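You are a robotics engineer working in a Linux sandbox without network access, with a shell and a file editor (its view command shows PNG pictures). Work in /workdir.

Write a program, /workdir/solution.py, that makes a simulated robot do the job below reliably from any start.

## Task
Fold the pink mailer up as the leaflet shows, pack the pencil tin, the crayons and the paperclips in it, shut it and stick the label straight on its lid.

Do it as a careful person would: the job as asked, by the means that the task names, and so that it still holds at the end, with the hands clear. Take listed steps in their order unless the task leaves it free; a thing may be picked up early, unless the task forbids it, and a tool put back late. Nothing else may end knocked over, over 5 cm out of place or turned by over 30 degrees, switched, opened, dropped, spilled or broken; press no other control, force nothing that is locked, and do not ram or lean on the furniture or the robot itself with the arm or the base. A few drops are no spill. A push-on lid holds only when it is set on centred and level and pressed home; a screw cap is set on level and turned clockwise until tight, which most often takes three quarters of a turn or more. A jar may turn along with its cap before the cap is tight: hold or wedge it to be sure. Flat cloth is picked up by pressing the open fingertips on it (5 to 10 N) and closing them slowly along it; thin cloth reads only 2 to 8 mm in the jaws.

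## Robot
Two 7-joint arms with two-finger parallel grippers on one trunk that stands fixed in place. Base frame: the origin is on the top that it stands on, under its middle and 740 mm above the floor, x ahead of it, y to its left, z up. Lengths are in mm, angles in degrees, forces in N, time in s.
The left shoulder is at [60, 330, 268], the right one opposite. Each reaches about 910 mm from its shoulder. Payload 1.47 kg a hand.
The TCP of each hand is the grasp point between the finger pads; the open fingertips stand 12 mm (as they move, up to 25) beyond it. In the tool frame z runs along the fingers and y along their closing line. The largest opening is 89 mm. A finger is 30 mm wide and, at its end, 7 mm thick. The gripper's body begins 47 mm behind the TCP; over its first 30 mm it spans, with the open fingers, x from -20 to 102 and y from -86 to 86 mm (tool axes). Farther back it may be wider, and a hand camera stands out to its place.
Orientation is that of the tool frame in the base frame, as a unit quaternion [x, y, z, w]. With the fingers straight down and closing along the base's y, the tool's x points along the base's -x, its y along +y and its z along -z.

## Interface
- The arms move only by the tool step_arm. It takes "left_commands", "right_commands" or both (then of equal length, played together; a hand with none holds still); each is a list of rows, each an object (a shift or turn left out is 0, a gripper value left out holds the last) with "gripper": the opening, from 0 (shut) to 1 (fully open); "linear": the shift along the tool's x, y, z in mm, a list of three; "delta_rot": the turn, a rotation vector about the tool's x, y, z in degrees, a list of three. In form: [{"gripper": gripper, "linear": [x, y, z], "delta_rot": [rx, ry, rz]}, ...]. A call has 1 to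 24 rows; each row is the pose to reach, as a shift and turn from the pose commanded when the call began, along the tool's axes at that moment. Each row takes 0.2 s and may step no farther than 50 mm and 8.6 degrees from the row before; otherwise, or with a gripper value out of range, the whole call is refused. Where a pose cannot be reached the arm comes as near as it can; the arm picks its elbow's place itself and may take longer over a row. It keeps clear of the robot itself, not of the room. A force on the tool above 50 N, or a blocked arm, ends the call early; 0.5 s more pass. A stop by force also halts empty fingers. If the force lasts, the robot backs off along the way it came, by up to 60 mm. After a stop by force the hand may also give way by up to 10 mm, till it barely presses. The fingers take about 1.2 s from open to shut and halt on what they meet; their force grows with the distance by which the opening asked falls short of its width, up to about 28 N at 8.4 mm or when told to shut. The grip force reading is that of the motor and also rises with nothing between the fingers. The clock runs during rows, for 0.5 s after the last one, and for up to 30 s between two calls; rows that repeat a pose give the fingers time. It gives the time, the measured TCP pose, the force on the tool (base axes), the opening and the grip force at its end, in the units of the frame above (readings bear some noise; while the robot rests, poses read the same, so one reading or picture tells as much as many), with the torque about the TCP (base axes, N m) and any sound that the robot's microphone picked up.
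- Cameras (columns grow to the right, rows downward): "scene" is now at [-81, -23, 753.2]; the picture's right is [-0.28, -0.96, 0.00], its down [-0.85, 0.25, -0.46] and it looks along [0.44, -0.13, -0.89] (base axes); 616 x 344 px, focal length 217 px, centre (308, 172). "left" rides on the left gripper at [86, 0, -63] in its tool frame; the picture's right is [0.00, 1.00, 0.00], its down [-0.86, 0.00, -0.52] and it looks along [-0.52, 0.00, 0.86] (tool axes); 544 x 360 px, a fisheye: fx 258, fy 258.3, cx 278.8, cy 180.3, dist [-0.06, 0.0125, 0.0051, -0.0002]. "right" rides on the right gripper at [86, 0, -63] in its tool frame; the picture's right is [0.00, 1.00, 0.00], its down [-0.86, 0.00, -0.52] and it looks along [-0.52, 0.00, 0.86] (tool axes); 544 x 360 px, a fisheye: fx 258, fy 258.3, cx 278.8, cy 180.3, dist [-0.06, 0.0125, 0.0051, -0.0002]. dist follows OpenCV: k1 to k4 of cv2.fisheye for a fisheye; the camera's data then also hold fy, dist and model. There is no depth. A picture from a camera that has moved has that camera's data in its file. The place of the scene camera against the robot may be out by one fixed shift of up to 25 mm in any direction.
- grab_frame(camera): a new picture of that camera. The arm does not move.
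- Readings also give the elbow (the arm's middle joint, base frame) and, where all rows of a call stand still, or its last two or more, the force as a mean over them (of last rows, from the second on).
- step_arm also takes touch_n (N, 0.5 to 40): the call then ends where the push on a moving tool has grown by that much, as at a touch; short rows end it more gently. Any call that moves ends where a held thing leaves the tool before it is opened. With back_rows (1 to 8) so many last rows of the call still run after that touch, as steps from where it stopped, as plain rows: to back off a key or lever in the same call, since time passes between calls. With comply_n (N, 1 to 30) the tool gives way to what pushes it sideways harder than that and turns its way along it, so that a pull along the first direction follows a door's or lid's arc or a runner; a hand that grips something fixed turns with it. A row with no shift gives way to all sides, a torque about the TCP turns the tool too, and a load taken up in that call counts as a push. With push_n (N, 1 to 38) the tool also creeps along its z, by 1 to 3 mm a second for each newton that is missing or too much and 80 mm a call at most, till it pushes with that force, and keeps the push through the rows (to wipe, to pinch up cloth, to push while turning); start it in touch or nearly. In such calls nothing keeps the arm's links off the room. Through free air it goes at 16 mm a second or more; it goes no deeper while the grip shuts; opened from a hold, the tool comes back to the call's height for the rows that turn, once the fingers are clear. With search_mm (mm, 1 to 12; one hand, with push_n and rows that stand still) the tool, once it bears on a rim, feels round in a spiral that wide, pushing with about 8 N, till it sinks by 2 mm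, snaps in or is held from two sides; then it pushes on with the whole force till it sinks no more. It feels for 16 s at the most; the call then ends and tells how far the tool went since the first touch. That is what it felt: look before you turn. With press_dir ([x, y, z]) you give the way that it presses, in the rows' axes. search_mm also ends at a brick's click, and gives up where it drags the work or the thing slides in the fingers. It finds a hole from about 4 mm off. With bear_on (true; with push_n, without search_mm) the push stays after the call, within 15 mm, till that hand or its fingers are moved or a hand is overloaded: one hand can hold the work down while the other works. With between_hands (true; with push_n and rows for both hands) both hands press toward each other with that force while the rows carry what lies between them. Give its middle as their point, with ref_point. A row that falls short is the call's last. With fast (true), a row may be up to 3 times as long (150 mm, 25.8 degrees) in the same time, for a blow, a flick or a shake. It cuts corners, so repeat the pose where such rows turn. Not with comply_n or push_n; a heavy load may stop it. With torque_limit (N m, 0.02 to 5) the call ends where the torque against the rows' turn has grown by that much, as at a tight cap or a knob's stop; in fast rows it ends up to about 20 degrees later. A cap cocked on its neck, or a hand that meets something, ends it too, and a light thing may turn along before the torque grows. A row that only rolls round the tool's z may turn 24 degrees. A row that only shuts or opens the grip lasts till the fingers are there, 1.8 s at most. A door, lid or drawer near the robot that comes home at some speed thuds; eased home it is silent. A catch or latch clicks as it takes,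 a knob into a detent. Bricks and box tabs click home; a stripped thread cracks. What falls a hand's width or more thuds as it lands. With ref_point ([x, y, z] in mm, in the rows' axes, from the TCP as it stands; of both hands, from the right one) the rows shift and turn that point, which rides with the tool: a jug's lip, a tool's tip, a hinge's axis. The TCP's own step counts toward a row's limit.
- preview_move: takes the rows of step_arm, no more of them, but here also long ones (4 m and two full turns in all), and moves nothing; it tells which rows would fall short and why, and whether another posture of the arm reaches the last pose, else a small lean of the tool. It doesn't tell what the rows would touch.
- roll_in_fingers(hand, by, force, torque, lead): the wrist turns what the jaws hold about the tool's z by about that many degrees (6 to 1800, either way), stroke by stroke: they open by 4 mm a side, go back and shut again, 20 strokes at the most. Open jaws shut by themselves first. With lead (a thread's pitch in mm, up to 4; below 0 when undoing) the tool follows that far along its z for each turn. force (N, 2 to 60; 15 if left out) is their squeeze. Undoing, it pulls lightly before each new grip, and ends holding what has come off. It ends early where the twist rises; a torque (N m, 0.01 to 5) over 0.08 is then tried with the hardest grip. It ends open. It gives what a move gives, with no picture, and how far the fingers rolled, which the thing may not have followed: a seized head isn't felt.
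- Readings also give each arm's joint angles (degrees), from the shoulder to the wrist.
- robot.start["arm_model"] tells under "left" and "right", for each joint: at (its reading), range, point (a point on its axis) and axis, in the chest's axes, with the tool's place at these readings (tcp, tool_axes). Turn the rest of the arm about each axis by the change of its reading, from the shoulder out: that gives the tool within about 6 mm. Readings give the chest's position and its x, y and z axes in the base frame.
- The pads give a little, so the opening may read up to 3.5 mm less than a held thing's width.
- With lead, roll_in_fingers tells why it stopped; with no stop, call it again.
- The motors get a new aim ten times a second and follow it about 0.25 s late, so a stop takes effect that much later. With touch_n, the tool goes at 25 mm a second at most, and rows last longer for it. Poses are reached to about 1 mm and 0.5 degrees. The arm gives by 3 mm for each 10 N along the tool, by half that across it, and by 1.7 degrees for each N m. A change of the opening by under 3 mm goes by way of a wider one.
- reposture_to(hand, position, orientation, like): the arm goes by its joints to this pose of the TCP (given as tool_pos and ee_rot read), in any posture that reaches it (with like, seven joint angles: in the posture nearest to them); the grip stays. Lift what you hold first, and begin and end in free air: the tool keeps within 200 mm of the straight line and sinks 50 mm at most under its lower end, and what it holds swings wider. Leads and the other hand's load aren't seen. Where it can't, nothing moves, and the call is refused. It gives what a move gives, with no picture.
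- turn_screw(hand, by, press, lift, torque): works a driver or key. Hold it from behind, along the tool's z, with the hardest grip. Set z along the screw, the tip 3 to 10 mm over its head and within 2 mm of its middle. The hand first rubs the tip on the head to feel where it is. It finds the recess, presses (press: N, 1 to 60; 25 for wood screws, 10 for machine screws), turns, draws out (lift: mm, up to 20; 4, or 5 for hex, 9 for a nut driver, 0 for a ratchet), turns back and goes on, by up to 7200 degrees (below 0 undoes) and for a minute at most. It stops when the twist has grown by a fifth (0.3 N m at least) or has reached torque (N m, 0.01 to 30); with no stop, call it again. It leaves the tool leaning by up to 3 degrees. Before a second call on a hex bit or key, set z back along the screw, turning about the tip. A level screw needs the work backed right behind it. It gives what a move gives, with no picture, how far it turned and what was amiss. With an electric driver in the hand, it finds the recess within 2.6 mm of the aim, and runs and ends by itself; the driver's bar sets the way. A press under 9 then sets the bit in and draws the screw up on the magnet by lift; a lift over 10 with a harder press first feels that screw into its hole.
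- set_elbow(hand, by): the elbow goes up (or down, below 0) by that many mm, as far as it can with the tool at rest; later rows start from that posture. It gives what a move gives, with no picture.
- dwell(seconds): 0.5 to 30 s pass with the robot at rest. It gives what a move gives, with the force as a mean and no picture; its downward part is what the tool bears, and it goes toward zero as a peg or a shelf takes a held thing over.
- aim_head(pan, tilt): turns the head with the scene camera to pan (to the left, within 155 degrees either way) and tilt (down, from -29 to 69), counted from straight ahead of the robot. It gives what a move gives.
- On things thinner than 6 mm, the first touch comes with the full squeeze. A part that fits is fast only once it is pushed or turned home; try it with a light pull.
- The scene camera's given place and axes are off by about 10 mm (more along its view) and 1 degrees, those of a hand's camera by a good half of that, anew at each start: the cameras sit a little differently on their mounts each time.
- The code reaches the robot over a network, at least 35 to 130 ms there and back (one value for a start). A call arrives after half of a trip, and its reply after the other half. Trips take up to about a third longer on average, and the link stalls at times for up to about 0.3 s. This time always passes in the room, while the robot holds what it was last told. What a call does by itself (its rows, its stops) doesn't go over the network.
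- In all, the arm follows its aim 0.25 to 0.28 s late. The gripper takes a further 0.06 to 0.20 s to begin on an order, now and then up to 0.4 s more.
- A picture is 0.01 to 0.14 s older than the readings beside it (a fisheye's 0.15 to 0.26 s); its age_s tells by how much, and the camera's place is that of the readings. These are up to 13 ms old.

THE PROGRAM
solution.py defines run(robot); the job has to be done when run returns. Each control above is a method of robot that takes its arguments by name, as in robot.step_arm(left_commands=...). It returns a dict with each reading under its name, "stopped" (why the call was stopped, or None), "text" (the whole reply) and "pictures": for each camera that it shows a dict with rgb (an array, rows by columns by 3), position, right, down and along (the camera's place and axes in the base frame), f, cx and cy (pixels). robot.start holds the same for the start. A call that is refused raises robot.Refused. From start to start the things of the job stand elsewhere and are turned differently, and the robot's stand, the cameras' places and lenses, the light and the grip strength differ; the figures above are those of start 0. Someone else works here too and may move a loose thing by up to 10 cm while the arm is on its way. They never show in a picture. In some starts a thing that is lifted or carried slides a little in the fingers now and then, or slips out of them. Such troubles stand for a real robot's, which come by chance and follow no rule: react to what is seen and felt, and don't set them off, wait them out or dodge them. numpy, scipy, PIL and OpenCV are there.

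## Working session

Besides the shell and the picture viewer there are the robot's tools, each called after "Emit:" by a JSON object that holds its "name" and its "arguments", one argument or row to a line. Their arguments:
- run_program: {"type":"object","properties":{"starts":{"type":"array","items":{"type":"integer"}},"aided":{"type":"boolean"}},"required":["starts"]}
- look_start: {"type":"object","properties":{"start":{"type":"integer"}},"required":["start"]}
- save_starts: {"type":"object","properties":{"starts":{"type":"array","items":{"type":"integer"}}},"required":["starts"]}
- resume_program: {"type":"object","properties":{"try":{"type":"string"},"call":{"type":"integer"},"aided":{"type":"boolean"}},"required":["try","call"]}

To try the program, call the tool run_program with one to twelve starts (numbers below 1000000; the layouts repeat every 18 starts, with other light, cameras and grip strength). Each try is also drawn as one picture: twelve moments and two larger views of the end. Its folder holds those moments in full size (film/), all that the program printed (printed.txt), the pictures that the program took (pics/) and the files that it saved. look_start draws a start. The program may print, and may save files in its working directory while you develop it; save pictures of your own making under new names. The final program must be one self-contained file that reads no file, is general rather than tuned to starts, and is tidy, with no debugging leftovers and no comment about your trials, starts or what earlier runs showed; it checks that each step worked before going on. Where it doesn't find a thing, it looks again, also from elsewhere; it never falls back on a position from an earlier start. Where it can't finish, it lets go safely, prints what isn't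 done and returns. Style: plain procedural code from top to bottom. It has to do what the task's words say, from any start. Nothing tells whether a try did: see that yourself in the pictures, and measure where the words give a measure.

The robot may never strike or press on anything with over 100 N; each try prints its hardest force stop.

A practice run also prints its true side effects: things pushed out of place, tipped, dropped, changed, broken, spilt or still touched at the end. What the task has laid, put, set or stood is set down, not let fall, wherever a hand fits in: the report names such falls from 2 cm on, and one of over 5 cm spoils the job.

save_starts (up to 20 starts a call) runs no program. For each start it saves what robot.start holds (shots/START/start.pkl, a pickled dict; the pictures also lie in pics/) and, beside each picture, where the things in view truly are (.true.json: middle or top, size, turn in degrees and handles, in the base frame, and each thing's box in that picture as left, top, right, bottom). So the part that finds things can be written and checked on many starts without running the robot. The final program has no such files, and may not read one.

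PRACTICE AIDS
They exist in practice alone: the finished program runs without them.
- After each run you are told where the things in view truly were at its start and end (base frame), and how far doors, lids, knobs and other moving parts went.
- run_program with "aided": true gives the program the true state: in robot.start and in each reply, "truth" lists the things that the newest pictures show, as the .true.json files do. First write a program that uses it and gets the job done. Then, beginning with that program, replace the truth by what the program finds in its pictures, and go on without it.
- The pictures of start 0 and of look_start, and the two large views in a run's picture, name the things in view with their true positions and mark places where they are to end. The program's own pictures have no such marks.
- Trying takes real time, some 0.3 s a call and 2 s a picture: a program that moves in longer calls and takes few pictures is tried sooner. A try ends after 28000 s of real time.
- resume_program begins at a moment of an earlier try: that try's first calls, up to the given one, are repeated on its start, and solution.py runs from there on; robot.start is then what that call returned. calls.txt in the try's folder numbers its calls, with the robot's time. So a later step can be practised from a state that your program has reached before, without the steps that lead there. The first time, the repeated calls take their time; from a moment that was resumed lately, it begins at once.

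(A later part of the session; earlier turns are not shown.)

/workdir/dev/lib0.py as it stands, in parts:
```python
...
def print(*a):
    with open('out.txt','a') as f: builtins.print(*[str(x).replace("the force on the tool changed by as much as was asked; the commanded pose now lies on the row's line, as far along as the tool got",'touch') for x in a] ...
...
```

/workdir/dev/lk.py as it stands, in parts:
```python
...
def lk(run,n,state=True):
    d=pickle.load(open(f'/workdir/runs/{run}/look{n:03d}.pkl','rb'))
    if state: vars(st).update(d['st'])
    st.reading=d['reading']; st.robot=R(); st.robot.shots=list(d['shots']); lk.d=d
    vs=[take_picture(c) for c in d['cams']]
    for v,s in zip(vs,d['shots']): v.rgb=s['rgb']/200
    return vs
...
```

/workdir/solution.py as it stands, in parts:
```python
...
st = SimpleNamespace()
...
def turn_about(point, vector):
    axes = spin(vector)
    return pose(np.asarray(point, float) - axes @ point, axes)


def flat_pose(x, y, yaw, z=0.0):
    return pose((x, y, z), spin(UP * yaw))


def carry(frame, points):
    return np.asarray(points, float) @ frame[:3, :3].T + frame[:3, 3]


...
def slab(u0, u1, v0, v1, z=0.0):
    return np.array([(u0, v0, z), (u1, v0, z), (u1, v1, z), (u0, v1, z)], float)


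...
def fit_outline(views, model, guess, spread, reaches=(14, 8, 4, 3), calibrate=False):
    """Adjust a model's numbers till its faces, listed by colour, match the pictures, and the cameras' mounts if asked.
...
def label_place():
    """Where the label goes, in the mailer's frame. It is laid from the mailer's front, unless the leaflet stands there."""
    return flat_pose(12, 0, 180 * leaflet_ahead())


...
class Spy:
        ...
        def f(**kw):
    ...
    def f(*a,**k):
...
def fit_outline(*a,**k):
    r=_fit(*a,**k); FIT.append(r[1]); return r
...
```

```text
truly, at the start (base frame, mm): pink mailer middle [263.0, 188.0, 2.0], turned 101.0 degrees; pencil tin middle [33.0, -186.0, 8.0], turned 92.0 degrees; pink mailer inside top [259.0, 188.0, 3.0], turned 101.0 degrees; crayons middle [182.0, -149.0, 9.0], turned 87.0 degrees; paperclips middle [282.0, -192.0, 8.0], turned 26.0 degrees; label middle [106.0, 563.0, 75.0], turned 121.0 degrees; pink mailer left front ear middle [387.0, 77.0, 2.0], turned to -0.0 degrees (shut 90.0, open 0.0); pink mailer left inner wall middle [307.0, -34.0, 2.0], turned to 0.0 degrees (shut 90.0, open 0.0); pink mailer left wall top middle [300.0, 5.0, 2.0], turned to 0.0 degrees (shut 90.0, open 0.0); pink mailer left outer wall middle [292.0, 45.0, 2.0], turned to -0.0 degrees (shut 90.0, open 0.0); pink mailer front wall middle [362.0, 208.0, 2.0], turned to 0.0 degrees (shut 90.0, open 0.0); pink mailer right front ear middle [335.0, 339.0, 2.0], turned to -0.0 degrees (shut 90.0, open 0.0); pink mailer left back ear middle [191.0, 37.0, 2.0], turned to 0.0 degrees (shut 90.0, open 0.0); pink mailer right inner wall middle [218.0, 411.0, 2.0], turned to 0.0 degrees (shut 90.0, open 0.0); pink mailer right wall top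 middle [226.0, 372.0, 2.0], turned to 0.0 degrees (shut 90.0, open 0.0); pink mailer right outer wall middle [234.0, 331.0, 2.0], turned to -0.0 degrees (shut 90.0, open 0.0)
truly, at the end (base frame, mm): label middle [356.0, 62.0, 76.0], turned 94.0 degrees; pink mailer right wall top middle [349.0, 155.0, 77.0], turned to 81.9 degrees (shut 90.0, open 0.0); pink mailer right outer wall middle [349.0, 159.0, 39.0], turned to 89.7 degrees (shut 90.0, open 0.0); pink mailer right inner wall middle [349.0, 152.0, 41.0], turned to 97.5 degrees (shut 90.0, open 0.0); pink mailer right lid wing middle [349.0, 143.0, 46.0], turned to 98.9 degrees (shut 90.0, open 0.0); pink mailer left wall top middle [365.0, -54.0, 77.0], turned to 82.1 degrees (shut 90.0, open 0.0); pink mailer lid middle [357.0, 51.0, 74.0], turned to 91.1 degrees (shut 90.0, open 0.0); pink mailer left outer wall middle [366.0, -58.0, 39.0], turned to 89.7 degrees (shut 90.0, open 0.0); pink mailer front wall middle [421.0, 56.0, 39.0], turned to 89.2 degrees (shut 90.0, open 0.0); pink mailer tuck flap middle [418.0, 55.0, 38.0], turned to 88.6 degrees (shut 90.0, open 0.0); pink mailer left inner wall middle [365.0, -51.0, 40.0], turned to 97.3 degrees (shut 90.0, open 0.0)
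truly, parts that move: pink mailer left front ear turns from 90 (shut) to 0 (open) degrees: -0 at the start, -5.4 to 147.4 on the way, 89.6 at the end; pink mailer left inner wall turns from 90 (shut) to 0 (open) degrees: 0 at the start, 0 to 105.9 on the way, 97.3 at the end; pink mailer left wall top turns from 90 (shut) to 0 (open) degrees: 0 at the start, 0 to 99.6 on the way, 82.1 at the end; pink mailer left outer wall turns from 90 (shut) to 0 (open) degrees: -0 at the start, -0.2 to 90.3 on the way, 89.7 at the end; pink mailer front wall turns from 90 (shut) to 0 (open) degrees: 0 at the start, 0 to 138.3 on the way, 89.2 at the end; pink mailer right front ear turns from 90 (shut) to 0 (open) degrees: -0 at the start, -5.4 to 149.1 on the way, 89.6 at the end; pink mailer left back ear turns from 90 (shut) to 0 (open) degrees: 0 at the start, -71.8 to 155.4 on the way, 89.6 at the end; pink mailer right inner wall turns from 90 (shut) to 0 (open) degrees: 0 at the start, 0 to 109.3 on the way, 97.5 at the end
The mailer is folded, packed, shut and labelled.

start 207: the program ran to its end; ended at 939 s after 527 calls; force stops 0; side effects: none; picture: runs/093_start207/film.png
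truly, at the start (base frame, mm): pink mailer middle [282.0, 83.0, 2.0], turned 78.0 degrees; pencil tin middle [202.0, -346.0, 8.0], turned 119.0 degrees; pink mailer inside top [278.0, 84.0, 3.0], turned 78.0 degrees; crayons middle [340.0, -223.0, 9.0], turned -81.0 degrees; paperclips middle [69.0, -139.0, 8.0], turned -79.0 degrees; label middle [287.0, 498.0, 75.0], turned 128.0 degrees; pink mailer right front ear middle [408.0, 193.0, 2.0], turned to -0.0 degrees (shut 90.0, open 0.0); pink mailer right wall top middle [321.0, 266.0, 2.0], turned to 0.0 degrees (shut 90.0, open 0.0); pink mailer right outer wall middle [312.0, 226.0, 2.0], turned to -0.0 degrees (shut 90.0, open 0.0); pink mailer right inner wall middle [330.0, 305.0, 2.0], turned to 0.0 degrees (shut 90.0, open 0.0); pink mailer front wall middle [380.0, 62.0, 2.0], turned to 0.0 degrees (shut 90.0, open 0.0); pink mailer left front ear middle [351.0, -69.0, 2.0], turned to -0.0 degrees (shut 90.0, open 0.0); pink mailer right back ear middle [212.0, 235.0, 2.0], turned to 0.0 degrees (shut 90.0, open 0.0); pink mailer left inner wall middle [233.0, -139.0, 2.0], turned to 0.0 degrees (shut 90.0, open 0.0); pink mailer left wall top middle [242.0, -99.0, 2.0], turned to 0.0 degrees (shut 90.0, open 0.0); pink mailer left outer wall middle [251.0, -59.0, 2.0], turned to -0.0 degrees (shut 90.0, open 0.0)
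truly, at the end (base frame, mm): label middle [354.0, 60.0, 76.0], turned 94.0 degrees; pink mailer right wall top middle [349.0, 154.0, 77.0], turned to 88.6 degrees (shut 90.0, open 0.0); label feeder middle [261.0, 477.0, 38.0], turned 128.0 degrees; pink mailer right outer wall middle [349.0, 157.0, 39.0], turned to 89.6 degrees (shut 90.0, open 0.0); pink mailer right inner wall middle [350.0, 150.0, 40.0], turned to 90.9 degrees (shut 90.0, open 0.0); pink mailer right lid wing middle [349.0, 140.0, 46.0], turned to 100.0 degrees (shut 90.0, open 0.0); pink mailer left wall top middle [363.0, -56.0, 77.0], turned to 82.1 degrees (shut 90.0, open 0.0); pink mailer lid middle [356.0, 49.0, 74.0], turned to 91.1 degrees (shut 90.0, open 0.0); pink mailer left outer wall middle [364.0, -60.0, 39.0], turned to 89.7 degrees (shut 90.0, open 0.0); pink mailer left inner wall middle [363.0, -53.0, 40.0], turned to 97.3 degrees (shut 90.0, open 0.0); pink mailer front wall middle [421.0, 53.0, 39.0], turned to 89.2 degrees (shut 90.0, open 0.0); pink mailer tuck flap middle [418.0, 53.0, 38.0], turned to 88.6 degrees (shut 90.0, open 0.0)
truly, parts that move: pink mailer right front ear turns from 90 (shut) to 0 (open) degrees: -0 at the start, -6.6 to 150.3 on the way, 89.6 at the end; pink mailer right wall top turns from 90 (shut) to 0 (open) degrees: 0 at the start, 0 to 91.2 on the way, 88.6 at the end; pink mailer right outer wall turns from 90 (shut) to 0 (open) degrees: -0 at the start, -0.1 to 90.4 on the way, 89.6 at the end; pink mailer right inner wall turns from 90 (shut) to 0 (open) degrees: 0 at the start, 0 to 130.3 on the way, 90.9 at the end; pink mailer front wall turns from 90 (shut) to 0 (open) degrees: 0 at the start, 0 to 139.1 on the way, 89.2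 at the end; pink mailer left front ear turns from 90 (shut) to 0 (open) degrees: -0 at the start, -6.6 to 148.2 on the way, 89.6 at the end; pink mailer right back ear turns from 90 (shut) to 0 (open) degrees: 0 at the start, -72.6 to 157.2 on the way, 89.6 at the end; pink mailer left inner wall turns from 90 (shut) to 0 (open) degrees: 0 at the start, 0 to 109.4 on the way, 97.3 at the end
The mailer is folded, packed, shut and labelled.

start 225: the program ran to its end; ended at 978 s after 541 calls; force stops 0; side effects: none; picture: runs/093_start225/film.png
truly, at the start (base frame, mm): pink mailer middle [282.0, 83.0, 2.0], turned 78.0 degrees; pencil tin middle [202.0, -346.0, 8.0], turned 119.0 degrees; pink mailer inside top [278.0, 84.0, 3.0], turned 78.0 degrees; crayons middle [340.0, -223.0, 9.0], turned -81.0 degrees; paperclips middle [69.0, -139.0, 8.0], turned -79.0 degrees; label middle [287.0, 498.0, 75.0], turned 128.0 degrees; pink mailer right front ear middle [408.0, 193.0, 2.0], turned to -0.0 degrees (shut 90.0, open 0.0); pink mailer right outer wall middle [312.0, 226.0, 2.0], turned to -0.0 degrees (shut 90.0, open 0.0); pink mailer right wall top middle [321.0, 266.0, 2.0], turned to 0.0 degrees (shut 90.0, open 0.0); pink mailer right inner wall middle [330.0, 305.0, 2.0], turned to 0.0 degrees (shut 90.0, open 0.0); pink mailer front wall middle [380.0, 62.0, 2.0], turned to 0.0 degrees (shut 90.0, open 0.0); pink mailer left front ear middle [351.0, -69.0, 2.0], turned to -0.0 degrees (shut 90.0, open 0.0); pink mailer right back ear middle [212.0, 235.0, 2.0], turned to 0.0 degrees (shut 90.0, open 0.0); pink mailer left inner wall middle [233.0, -139.0, 2.0], turned to 0.0 degrees (shut 90.0, open 0.0); pink mailer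 left wall top middle [242.0, -99.0, 2.0], turned to 0.0 degrees (shut 90.0, open 0.0); pink mailer left outer wall middle [251.0, -59.0, 2.0], turned to -0.0 degrees (shut 90.0, open 0.0)
truly, at the end (base frame, mm): label middle [353.0, 54.0, 76.0], turned 93.0 degrees; pink mailer right wall top middle [348.0, 153.0, 77.0], turned to 84.5 degrees (shut 90.0, open 0.0); label feeder middle [261.0, 477.0, 38.0], turned 128.0 degrees; pink mailer right outer wall middle [348.0, 156.0, 39.0], turned to 89.7 degrees (shut 90.0, open 0.0); pink mailer right inner wall middle [348.0, 149.0, 40.0], turned to 94.9 degrees (shut 90.0, open 0.0); pink mailer right lid wing middle [348.0, 140.0, 46.0], turned to 99.2 degrees (shut 90.0, open 0.0); pink mailer left wall top middle [363.0, -57.0, 77.0], turned to 81.6 degrees (shut 90.0, open 0.0); pink mailer lid middle [355.0, 48.0, 74.0], turned to 91.1 degrees (shut 90.0, open 0.0); pink mailer left outer wall middle [363.0, -60.0, 39.0], turned to 89.7 degrees (shut 90.0, open 0.0); pink mailer left inner wall middle [363.0, -53.0, 41.0], turned to 97.8 degrees (shut 90.0, open 0.0); pink mailer front wall middle [420.0, 53.0, 39.0], turned to 89.2 degrees (shut 90.0, open 0.0); pink mailer tuck flap middle [417.0, 52.0, 38.0], turned to 88.6 degrees (shut 90.0, open 0.0)
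truly, parts that move: pink mailer right front ear turns from 90 (shut) to 0 (open) degrees: -0 at the start, -5.9 to 150.2 on the way, 89.6 at the end; pink mailer right outer wall turns from 90 (shut) to 0 (open) degrees: -0 at the start, -0.1 to 92.7 on the way, 89.7 at the end; pink mailer right wall top turns from 90 (shut) to 0 (open) degrees: 0 at the start, 0 to 99.4 on the way, 84.5 at the end; pink mailer right inner wall turns from 90 (shut) to 0 (open) degrees: 0 at the start, 0 to 98.5 on the way, 94.9 at the end; pink mailer front wall turns from 90 (shut) to 0 (open) degrees: 0 at the start, 0 to 138.7 on the way, 89.2 at the end; pink mailer left front ear turns from 90 (shut) to 0 (open) degrees: -0 at the start, -5.9 to 147.9 on the way, 89.6 at the end; pink mailer right back ear turns from 90 (shut) to 0 (open) degrees: 0 at the start, -74.4 to 155.7 on the way, 89.6 at the end; pink mailer left inner wall turns from 90 (shut) to 0 (open) degrees: 0 at the start, 0 to 109.5 on the way, 97.8 at the end
The mailer is folded, packed, shut and labelled.
```

```bash
cd /workdir; for d in runs/093_*; do echo == $d $(grep -E "see_label" $d/out.txt | sed -E 's/.*see_label (.*\]|.*None).*/\1/'); grep -E "STOP|leant|Stopped|thud|NO |!|Trace" $d/out.txt | grep -v "held thing" | cut -c1-170; done
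```

```text
== runs/093_start190 -1 q0.81 [-1.3 12.3 3.1] -1 q0.42 [-2. 3.2 -0.8]
== runs/093_start191 -1 q0.83 [-0.7 13.5 2.4] -1 q0.43 [-1.4 3.8 -0.7]
== runs/093_start192 -1 q0.86 [-0.9 10.7 3.7] -1 q0.41 [-0.4 1.4 0.3]
== runs/093_start193 -1 q0.79 [ 1.1 11.6 3.3] -1 q0.39 [ 1.2 2.8 -0.2]
== runs/093_start194 -1 q0.89 [-0.2 13.4 3.5] -1 q0.42 [-0.4 0.8 -0.2]
== runs/093_start195 1 q0.77 [0.5 6.8 4.8] 1 q0.54 [0.4 1. 0.8]
== runs/093_start196 -1 q0.65 [-3.4 18.2 -7.6] -1 q0.38 [ 1.3 -2.3 0.9]
== runs/093_start197 -1 q0.87 [-0.5 12.5 2.8] -1 q1.00 [-0.3 2.8 -0.4]
== runs/093_start203 -1 q0.90 [-1. 13.2 4.4] -1 q0.97 [-1. 2.5 0.7]
== runs/093_start204 -1 q0.83 [-0.6 12. 4.2] -1 q0.38 [-0.2 1.7 -0.6]
== runs/093_start207 -1 q0.82 [-0.1 12.9 3.8] -1 q0.39 [ 0. 2.9 -0.1]
== runs/093_start225 -1 q0.86 [-6.1 13.9 2.7] -1 q0.41 [-4.7 3.3 -0.7]
```

```bash
cd /workdir && cat b && cat dev/t10.py && cat dev/dbg.py && grep -n "def see_label" -A70 dev/see.py
```

```text
#!/bin/bash
cd /workdir; f=""; for x in "$@"; do f="$f dev/$x.py"; done; cat $f > solution.py; python dev/lint.py; date +%H:%M:%S
import sys,glob,re; sys.path.insert(0,'dev')
from lk import *
for d in sorted(glob.glob('runs/076_*')+glob.glob('runs/088_start14*')+glob.glob('runs/092_*')):
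    m=re.search(r'#(\d+) \d+s see_label',open(d+'/out.txt').read())
    if not m: continue
    vs=lk(d[5:],int(m[1])); row=[]
    for off in ((0,0,0),(0,12,0),(0,-12,0),(10,0,8),(-10,0,-8)):
        def model(numbers):
            frame = st.mailer @ label_place() @ flat_pose(*(numbers[:3]+np.array(off)), 143) @ turn_about(-17 * V, -U * numbers[3])
            return {'white': [carry(frame, slab(-50, 50, -50, 50))]}
        fits=[fit_outline(vs, model, (0, v, 0, 50), (15, 15, 10, sp), re_) for v in (7,-5,19) for sp in (11,) for re_ in ((24,14,8,4,3),(8,4,3))]
        a=fits[0]; b=max(fits,key=lambda f:f[1])
        row.append('%.2f %2.0f|%.2f %2.0f'%(a[1],a[0][1]+off[1],b[1],b[0][1]+off[1]))
    print(d[5:].ljust(13),'  '.join(row))

# ================================================================ DEV ONLY
import pickle, builtins, time as _time, traceback
LOG=[]; TR={}; SHOWN={}
def P(*a):
    with open('out.txt','a') as f: builtins.print(*a,file=f)
class Spy:
    def __init__(s,r):
        s.r=r; s.start=dict(r.start); s.Refused=r.Refused; s.n=0; s.shots=[]; s.t=r.start.get('time',0)
        s.start.setdefault('arm_model',MODEL); s.seen(s.start)
    def seen(s,r):
        s.t=r.get('time',s.t)
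        for t in r.get('truth',[]): TR[t['name'].replace('pink mailer ','')]=dict(t,t=s.t)
    def __getattr__(s,name):
        def f(**kw):
            try: r=getattr(s.r,name)(**kw)
            except s.r.Refused as e:
                s.n+=1; P(f'  #{s.n} REFUSED',name,str(e)[:150],np.round(kw.get('position',0)),np.round(kw.get('like',0))); raise
            s.n+=1; s.seen(r)
            if name=='grab_frame': s.shots.append(r['pictures'][kw['camera']])
            LOG.append((s.n,name,kw,{k:v for k,v in r.items() if k not in('pictures','text')}))
            ex={k:v for k,v in r.items() if not k.startswith(('left_','right_','chest','head','left joints','right joints','stopped','stops so')) and k not in('text','time','truth','pictures','taken')}
            if ex: P(f'  #{s.n} EXTRA',str(ex)[:250])
            if r.get('stopped') and 'as was asked' not in r['stopped']: P(f'  #{s.n} STOP',r['stopped'][:130])
            if name=='reposture_to':
                d=np.array(r[kw['hand']+'_joint angles'])-kw['like']
                if abs(d).max()>15: P(f'  #{s.n} posture',kw['hand'],np.round(kw['like']),'got',r[kw['hand']+'_joint angles'])
            return r
        return f
MODEL= {'left': {'at': [41.91, 4.95, 7.93, 95.48, -0.69, 79.62, -130.06], 'range': [[-175.0, 175.0], [-116.0, 118.0], [-175.0, 175.0], [-3.0, 181.0], [-175.0, 175.0], [-95.0, 178.0], [-175.0, 175.0]], 'point': [[60.0, 330.0, 0.0], [60.0, 330.0, 0.0], [78.8, 313.1, 291.9], [112.5, 273.1, 287.5], [339.1, 5.2, 302.0], [339.1, 5.2, 302.0], [388.0, -53.0, 205.0]], 'axis': [[0.0, 0.0, -1.0], [0.668, 0.7442, 0.0], [-0.0642, 0.0576, -0.9963], [0.7639, 0.6452, -0.0119], [-0.6331, 0.7528, 0.1802], [0.7654, 0.6436, 0.0], [0.0, 0.0, 1.0]], 'slides': [False, False, False, False, False, False, False], 'tcp': [388.0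, -53.0, 55.2], 'tool_axes': [[-1.0, 0.0, 0.0], [0.0, 1.0, 0.0], [0.0, 0.0, -1.0]]}, 'right': {'at': [-89.46, -14.88, 0.58, 124.01, 0.15, 70.87, 91.05], 'range': [[-175.0, 175.0], [-116.0, 118.0], [-175.0, 175.0], [-3.0, 181.0], [-175.0, 175.0], [-95.0, 178.0], [-175.0, 175.0]], 'point': [[60.0, -330.0, 0.0], [60.0, -330.0, 0.0], [59.3, -254.8, 283.2], [60.3, -305.5, 296.7], [66.9, -654.4, 257.6], [66.9, -654.4, 257.6], [68.3, -730.4, 160.6]], 'axis': [[0.0, 0.0, 1.0], [1.0, 0.0095, 0.0], [-0.0024, 0.2567, 0.9665], [0.9998, 0.0193, -0.0026], [0.0173, -0.9446, -0.3278], [0.9998, 0.0184, 0.0], [0.0, 0.0, -1.0]], 'slides': [False, False, False, False, False, False, False], 'tcp': [68.3, -730.4, 10.8], 'tool_axes': [[-1.0, 0.0, 0.0], [0.0, 1.0, 0.0], [0.0, 0.0, -1.0]]}}
FLAT={'pink mailer':(0,0),'front wall':(0,-64),'back wall':(0,64),'right outer wall':(108,0),'left outer wall':(-108,0)}
def true_frame():
    now=st.robot.t; A=[];B=[];w=0
    for n,uv in FLAT.items():
        if n in TR and TR[n]['t']==now:
            A.append(complex(*uv)); B.append(complex(*TR[n].get('pivot',TR[n]['centre'])[:2]))
            if 'axis' in TR[n]: w+=4000*complex(*TR[n]['axis'][:2])/(complex(*uv)/abs(complex(*uv))*-1j)
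    if not A: return None
    A=np.array(A);B=np.array(B); w+=np.sum((B-B.mean())*np.conj(A-A.mean()))
    if TR['pink mailer']['t']==now: w+=3000*np.exp(1j*np.radians(TR['pink mailer']['yaw']))
    w/=abs(w); c=B.mean()-w*A.mean()
    return flat_pose(c.real,c.imag,np.degrees(np.angle(w)))
SH={'front wall':'F','back wall':'B','lid':'L','tuck flap':'T'}
for _s in('left','right'):
    for _n,_k in (('front ear','fe'),('back ear','be'),('outer wall','o'),('wall top','t'),('inner wall','i'),('lid wing','w')): SH[_s+' '+_n]=('+' if _s=='right' else '-')+_k
EV=[]; STATES={}; FIT=[]; VIEWS=[]; RESUME=None
def D(tag):
    now=st.robot.t; T=true_frame(); B=st.mailer; s=''; E=None
    if T is not None: E=np.linalg.inv(B)@T; E=(E[0,3],E[1,3],heading(E[:,0])); s="d(%.0f,%.0f,%.1f)"%E
    m=TR.get('pink mailer')
    if m and m['t']==now and (m['tilt']>1 or m['centre'][2]>3): s+=f" z{m['centre'][2]:.0f} tilt{m['tilt']}"
    for n in ('lid','left back ear','right back ear'):
        if 'back wall' in TR and TR['back wall']['t']!=now and n in TR and TR[n]['t']==now:
            q=carry(np.linalg.inv(B if T is None else T),TR[n]['pivot']); TR['back wall']=dict(TR['back wall'],t=now+1e-9,now=heading((q[1]-64,q[2]-1.5))); break
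    ch=[n for n in SH if n in TR and abs(TR[n]['now']-SHOWN.get(n,0))>2]
    a=' '.join(f"{SH[n]}{TR[n]['now']:.0f}" for n in ch); SHOWN.update({n:TR[n]['now'] for n in ch})
    f=' '.join(h[0].upper()+str((B[:3,:3].T@force(h)).round(1).tolist()).replace(' ','') for h in HANDS if np.linalg.norm(force(h))>(.4 if 'overb' in tag else 2))
    P(f"#{st.robot.n} {now:.0f}s {tag} {s} {a} {f}")
    EV.append(dict(n=st.robot.n,t=now,tag=tag,err=E,truth=dict(TR),mailer=B,folds=dict(st.folds),F={h:B[:3,:3].T@force(h) for h in HANDS}))
    STATES[st.robot.n]=pickle.dumps({k:v for k,v in vars(st).items() if k not in('robot','reading')})
    if m and m['centre'][2]<-10: raise Failed('fell')
def key(k): return k[0] if isinstance(k,str) else '-+'[k[1]>0]+k[0][0]
def hook(name):
    g=globals()[name]
    def f(*a,**k):
        n0=len(FIT); r=g(*a,**k); x=' '.join(str(v)[:5] for v in a[:1] if isinstance(v,(str,int)))
        if isinstance(r,(bool,np.bool_)): x+=' ok' if r else ' NO'
        if name=='see_mailer': x+=f" q{FIT[-1]:.2f}{'!'*(len(FIT)-n0-1)} <"+' '.join(f'{key(n)}{v:.0f}' for n,v in st.folds.items() if n in a[1:])+'>'
        if name=='spot':
            x+=f' q{max(FIT[n0:]):.2f}'
            if r and a[0] in TR: t=TR[a[0]]; p=st.places[a[0]]; x+=' e(%.0f,%.0f,%.0f)'%(*(p[:2,3]-t['centre'][:2]),wrap(heading(p[:,0])-t['yaw'],360 if a[0]=='label' else 180))+f' z{p[2,3]:.0f}'*bool(p[2,3]>1)
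        if name=='feel_edge': x+=' bite%.0f z%.1f'%(r[0],tip_height(a[0]))
        if name=='choose_workplace': x+=' %.0f,%.0f,%.0f'%(*r[-1][:2,3],heading(r[-1][:,0]))+' gap%.0f'%min(room((carry(p,np.vstack([np.linspace(f,np.roll(f,1,0),20).reshape(-1,3) for f in mailer_faces({'front':90})])+7*UP)[None],0),list(st.blocks.values()))[0] for p in r)
        if name=='turn_blank': x+=' %.0f,%.0f,%.0f'%(*st.mailer[:2,3],heading(st.mailer[:,0]))+(' leaflet %s %.0f'%(st.blocks['leaflet'][0][:3,3].round(),heading(st.blocks['leaflet'][0][:,0])) if 'leaflet' in st.blocks else '')
        if name=='see_label': x+=' q%.2f %s'%(FIT[-1],None if r is None else r.round(1))
        if name=='plan_peeling': x+=str(r)
        if name=='plan_grasp': x+=f' {r.hand} lean{r.lean} {r.opening} s{r.score:.0f}'+(' ASIDE%.0f,%.0f'%tuple(r.goal[:2,3]))*r.aside
        if name=='slide_in_fingers': x+=f' {r}'
        if name in('pack','stick_label','peel_label'):
            t=TR.get(a[0] if a else 'label')
            if t: x+=f" at{carry(np.linalg.inv(st.mailer),t['centre']).round()} yaw{wrap(t['yaw']-heading(st.mailer[:,0])):.0f} tilt{t['tilt']}"
        D(name+' '+x); return r
    globals()[name]=f
for _n in 'slide_in_fingers tip_flat drag_out hold_floor turn_blank spot see_mailer take_front_wall overbend feel_edge prise raise_front_wall choose_workplace move_to_workplace fold_ears_at raise_side right_lid roll_side pack crease_tuck_flap lower_lid press_lid_home plan_grasp plan_peeling see_label peel_label stick_label'.split(): hook(_n)
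_fit=fit_outline
def fit_outline(*a,**k):
    r=_fit(*a,**k); FIT.append(r[1]); return r
_look=look
def look(*c):
    n=len(st.robot.shots); r=_look(*c)
    pickle.dump(dict(shots=st.robot.shots[n:],cams=c,reading={k:v for k,v in st.reading.items() if k not in('pictures','text')},truth=dict(TR),frame=true_frame(),st={k:v for k,v in vars(st).items() if k not in('robot','reading')}),open(f'look{st.robot.n:03d}.pkl','wb')); return r
_run=run
def run(robot):
    t0=_time.time(); robot=Spy(robot); bp=builtins.print
    globals()['print']=lambda *a:(bp(*a),P(*a))
    try:
        if RESUME:
            vars(st).update(pickle.loads(RESUME)); st.robot=robot; wait(0.5); resumed()
        else: _run(robot)
    except Exception: P(traceback.format_exc()[-900:])
    P('end',round(robot.t),'real',round(_time.time()-t0),'cpu',round(_time.process_time()))
    pickle.dump(LOG,open('log.pkl','wb')); pickle.dump((EV,STATES),open('ev.pkl','wb'))
```

```bash
cd /workdir && ls runs | tail -15 && grep -n "label" runs/093_*/out.txt | cut -c1-200 | head -60
```

```text
092_start171
092_start177
092_start189
093_start190
093_start191
093_start192
093_start193
093_start194
093_start195
093_start196
093_start197
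093_start203
093_start204
093_start207
093_start225
runs/093_start190/out.txt:6:#29 47s spot label ok q0.64 e(1,0,0) d(-1,-1,0.1)  
runs/093_start190/out.txt:80:#459 818s spot label ok q0.87 e(1,2,0) d(-1,1,-0.3)  
runs/093_start190/out.txt:81:#469 835s peel_label  at[520. 103. 179.] yaw-7 tilt45 d(-1,1,-0.3)  
runs/093_start190/out.txt:82:#476 847s see_label -1 q0.81 [-1.3 12.3  3.1] d(-0,1,-0.1)  
runs/093_start190/out.txt:84:#528 929s see_label -1 q0.42 [-2.   3.2 -0.8] d(-1,1,-0.3)  
runs/093_start190/out.txt:85:#528 929s stick_label  at[10.  2. 76.] yaw-0 tilt2 d(-1,1,-0.3)  
runs/093_start190/out.txt:86:The mailer is folded, packed, shut and labelled.
runs/093_start191/out.txt:6:#29 47s spot label ok q0.77 e(2,0,-0) d(-0,1,0.2)  
runs/093_start191/out.txt:75:#428 780s spot label ok q0.75 e(2,-0,0) d(1,1,-0.2)  
runs/093_start191/out.txt:76:#436 794s peel_label  at[432. 184. 179.] yaw-35 tilt46 d(1,1,-0.2)  
runs/093_start191/out.txt:77:#442 804s see_label -1 q0.83 [-0.7 13.5  2.4] d(1,1,-0.1)  
runs/093_start191/out.txt:79:#494 884s see_label -1 q0.43 [-1.4  3.8 -0.7] d(1,1,0.0)  
runs/093_start191/out.txt:80:#494 884s stick_label  at[11.  4. 76.] yaw0 tilt2 d(1,1,0.0)  
runs/093_start191/out.txt:81:The mailer is folded, packed, shut and labelled.
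runs/093_start192/out.txt:6:#29 48s spot label ok q0.67 e(-1,-1,1) d(1,-1,-0.2)  
runs/093_start192/out.txt:83:#461 858s spot label ok q0.87 e(-0,-0,0) d(1,1,0.0)  
runs/093_start192/out.txt:84:#469 875s peel_label  at[442. 184. 180.] yaw-11 tilt51 d(1,1,0.0)  
runs/093_start192/out.txt:85:#475 887s see_label -1 q0.86 [-0.9 10.7  3.7] d(1,1,0.1)  
runs/093_start192/out.txt:87:#527 970s see_label -1 q0.41 [-0.4  1.4  0.3] d(1,0,0.2)  
runs/093_start192/out.txt:88:#527 970s stick_label  at[12.  1. 76.] yaw0 tilt2 d(1,0,0.2)  
runs/093_start192/out.txt:89:The mailer is folded, packed, shut and labelled.
runs/093_start193/out.txt:6:#29 49s spot label ok q0.79 e(-0,1,1) d(1,-1,-0.0)  
runs/093_start193/out.txt:80:#475 882s spot label ok q0.74 e(-1,-0,0) d(1,-1,0.1)  
runs/093_start193/out.txt:81:#483 897s peel_label  at[502. 266. 180.] yaw-30 tilt46 d(1,-1,0.1)  
runs/093_start193/out.txt:82:#489 908s see_label -1 q0.79 [ 1.1 11.6  3.3] d(0,-1,0.2)  
runs/093_start193/out.txt:84:#541 992s see_label -1 q0.39 [ 1.2  2.8 -0.2] d(1,-0,0.2)  
runs/093_start193/out.txt:85:#541 992s stick_label  at[14.  2. 76.] yaw0 tilt2 d(1,-0,0.2)  
runs/093_start193/out.txt:86:The mailer is folded, packed, shut and labelled.
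runs/093_start194/out.txt:6:#29 48s spot label ok q0.63 e(2,-2,-0) d(1,1,-0.1)  
runs/093_start194/out.txt:72:#439 841s spot label ok q0.75 e(2,-2,0) d(-0,2,0.2)  
runs/093_start194/out.txt:73:#447 856s peel_label  at[162. 280. 177.] yaw-4 tilt46 d(-0,2,0.2)  
runs/093_start194/out.txt:74:#453 866s see_label -1 q0.89 [-0.2 13.4  3.5] d(-0,2,0.2)  
runs/093_start194/out.txt:76:#505 953s see_label -1 q0.42 [-0.4  0.8 -0.2] d(1,2,0.6)  
runs/093_start194/out.txt:77:#505 953s stick_label  at[13.  0. 76.] yaw0 tilt2 d(1,2,0.6)  
runs/093_start194/out.txt:78:The mailer is folded, packed, shut and labelled.
runs/093_start195/out.txt:6:#29 48s spot label ok q0.57 e(-1,0,0) d(-0,2,0.1)  
runs/093_start195/out.txt:98:#622 1136s spot label ok q0.59 e(-1,-1,-1) d(1,1,0.0)  
runs/093_start195/out.txt:99:#634 1160s peel_label  at[-507.   87.  177.] yaw-177 tilt45 d(1,1,0.0)  
runs/093_start195/out.txt:101:#642 1173s see_label 1 q0.77 [0.5 6.8 4.8] d(1,1,0.0)  
runs/093_start195/out.txt:103:#694 1252s see_label 1 q0.54 [0.4 1.  0.8] d(-1,0,-0.0)  
runs/093_start195/out.txt:104:#694 1252s stick_label  at[11. -2. 76.] yaw-180 tilt2 d(-1,0,-0.0)  
runs/093_start195/out.txt:105:The mailer is folded, packed, shut and labelled.
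runs/093_start196/out.txt:6:#29 47s spot label ok q0.69 e(1,-0,1) d(-1,-0,0.2)  
runs/093_start196/out.txt:82:#472 839s spot label ok q0.78 e(0,1,1) d(-1,1,-0.0)  
runs/093_start196/out.txt:83:#482 857s peel_label  at[154. 293. 179.] yaw-38 tilt53 d(-1,1,-0.0)  
runs/093_start196/out.txt:84:#489 868s see_label -1 q0.65 [-3.4 18.2 -7.6] d(-1,1,0.0)  
runs/093_start196/out.txt:86:#541 952s see_label -1 q0.38 [ 1.3 -2.3  0.9] d(0,1,0.3)  
runs/093_start196/out.txt:87:#541 952s stick_label  at[13. -3. 76.] yaw1 tilt2 d(0,1,0.3)  
runs/093_start196/out.txt:88:The mailer is folded, packed, shut and labelled.
runs/093_start197/out.txt:6:#29 48s spot label ok q0.75 e(3,-1,0) d(0,2,0.1)  
runs/093_start197/out.txt:73:#435 808s spot label ok q0.73 e(2,-0,0) d(1,2,-0.1)  
runs/093_start197/out.txt:74:#443 823s peel_label  at[562. 149. 179.] yaw-9 tilt46 d(1,2,-0.1)  
runs/093_start197/out.txt:75:#450 834s see_label -1 q0.87 [-0.5 12.5  2.8] d(1,2,-0.1)  
runs/093_start197/out.txt:77:#502 917s see_label -1 q1.00 [-0.3  2.8 -0.4] d(1,2,-0.2)  
runs/093_start197/out.txt:78:#502 917s stick_label  at[13.  3. 76.] yaw-0 tilt2 d(1,2,-0.2)  
runs/093_start197/out.txt:79:The mailer is folded, packed, shut and labelled.
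runs/093_start203/out.txt:6:#29 47s spot label ok q0.57 e(1,1,1) d(-1,1,0.1)  
runs/093_start203/out.txt:83:#470 848s spot label ok q0.89 e(1,-0,-0) d(-1,2,0.3)  
runs/093_start203/out.txt:84:#480 868s peel_label  at[318.  95. 179.] yaw24 tilt46 d(-1,2,0.3)  
runs/093_start203/out.txt:85:#487 879s see_label -1 q0.90 [-1.  13.2  4.4] d(-1,2,0.3)  
```

```bash
cd /workdir && grep -n "def see_label" -A30 dev/job.py dev/see.py | cut -d- -f3- ; cat dev/lk.py; wc dev/core.py dev/see.py dev/job.py
```

```text
dev/job.py:1260:def see_label(side, height, droop):
    """Look for the label at a height over its place; give its u, v and yaw from there, or None."""
    def model(numbers):
        frame = st.mailer @ label_place() @ flat_pose(*numbers[:3], height) @ turn_about(-17 * V, -U * numbers[3])
        return {'white': [carry(frame, slab(-50, 50, -50, 50))]}

    hand, beyond = hand_on(side), label_place()[:3, 1]
    for camera in (side * U + beyond, side * U):
        travel(hand, on_mailer(tips_at(carry(label_place(), (0, 30, 260)) + side * 40 * U, leaning(side * U, 10, camera))))
        views = look(hand, 'scene')
        fits = [fit_outline(views, model, (0, v, 0, droop), (15, 15, 10, 1 + droop / 5), reaches)
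                for v in (7, -5, 19) for reaches in ((24, 14, 8, 4, 3), (8, 4, 3))]
        numbers, share = max(fits, key=lambda fit: fit[1])
        if share > 0.35:
            return numbers[:3]
    return None


def lay_label():
    """Bring the label over the lid, see how it hangs and lay it down; the other hand holds it there while the first lets go.

    Gives the end of the mailer at which that other hand works.
    """
    place = label_place()
    for _ in range(3):
        for hand in HANDS:
            park(hand)
        hand, corner, camera = peel_label()
        side = -1 if hand == hand_on(1) else 1
        path = [laying(corner, camera, droop) for droop in (90, 60, 43, 33, 23, 16, 9, 3, 0)] + [laying(corner, camera, 0, 10, 45)]
        travel(hand, [above(path[0], 50), path[-2]], load=90)
"""offline access to lookNNN.pkl"""
import sys,pickle,numpy as np,cv2
sys.path.insert(0,'/workdir'); import solution as S
from solution import *
from PIL import Image
class R:
    def grab_frame(s,camera): return {'pictures':{camera:s.shots.pop(0)}}
def lk(run,n,state=True):
    d=pickle.load(open(f'/workdir/runs/{run}/look{n:03d}.pkl','rb'))
    if state: vars(st).update(d['st'])
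    st.reading=d['reading']; st.robot=R(); st.robot.shots=list(d['shots']); lk.d=d
    vs=[take_picture(c) for c in d['cams']]
    for v,s in zip(vs,d['shots']): v.rgb=s['rgb']/200
    return vs
def draw(view,faces=None,colour=None,scale=1):
    im=np.uint8(np.clip(view.rgb*200,0,255)) if colour is None else np.uint8(np.repeat(view.looks[colour][...,None],3,2)*255)
    im=cv2.resize(im,None,fx=scale,fy=scale)
    for f in faces or []:
        rim=np.linspace(f,np.roll(f,-1,0),8,endpoint=False,axis=1).reshape(-1,3)
        cv2.polylines(im,[np.int32(((project(view,rim)+.5)*scale-.5).clip(-3000,3000)*16)],True,(0,255,0),1,cv2.LINE_AA,4)
    return im
def show(ims,cols=2):
    h=max(i.shape[0] for i in ims); w=max(i.shape[1] for i in ims); o=np.zeros((h*-(-len(ims)//cols),w*cols,3),np.uint8)
    for k,i in enumerate(ims): o[k//cols*h:k//cols*h+i.shape[0],k%cols*w:k%cols*w+i.shape[1]]=i
    Image.fromarray(o).save('/workdir/pics/a.png')
  423  2356 18034 dev/core.py
  267  1811 14488 dev/see.py
 1357  8238 61875 dev/job.py
 2047 12405 94397 total
```

```bash
cd /workdir && cat > dev/t11.py <<'E'
import sys,glob,re; sys.path.insert(0,'dev')
from lk import *
for d in sorted(glob.glob('runs/093_*')):
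    ms=re.findall(r'#(\d+) \d+s see_label',open(d+'/out.txt').read())
    if not ms: continue
    vs=lk(d[5:],int(ms[-1]))
    def model(numbers):
        frame = st.mailer @ label_place() @ flat_pose(*numbers[:3], 77) @ turn_about(-17 * V, -U * numbers[3])
        return {'white': [carry(frame, slab(-50, 50, -50, 50))]}
    fits=[fit_outline(vs, model, (0, v, 0, 0), (15, 15, 10, 1), re_) for v in (7,-5,19) for re_ in ((24,14,8,4,3),(8,4,3))]
    print(d[5:],' '.join('%.2f'%f[1] for f in fits))
E
python dev/t11.py; ./b core see job; cp solution.py dev/sol_094.py
```

```text
093_start190 1.00 1.00 1.00 1.00 1.00 0.42
093_start191 1.00 1.00 1.00 1.00 1.00 0.43
093_start192 1.00 1.00 1.00 1.00 1.00 0.41
093_start193 1.00 1.00 1.00 1.00 1.00 0.39
093_start194 0.99 0.99 0.99 0.99 0.99 0.42
093_start195 1.00 1.00 1.00 1.00 1.00 0.54
093_start196 1.00 1.00 1.00 1.00 1.00 0.38
093_start197 1.00 1.00 1.00 1.00 1.00 1.00
093_start203 0.97 0.97 0.97 0.97 0.97 0.97
093_start204 1.00 1.00 1.00 1.00 1.00 0.38
093_start207 1.00 1.00 1.00 1.00 1.00 0.39
093_start225 1.00 1.00 1.00 1.00 1.00 0.41
09:33:59
```

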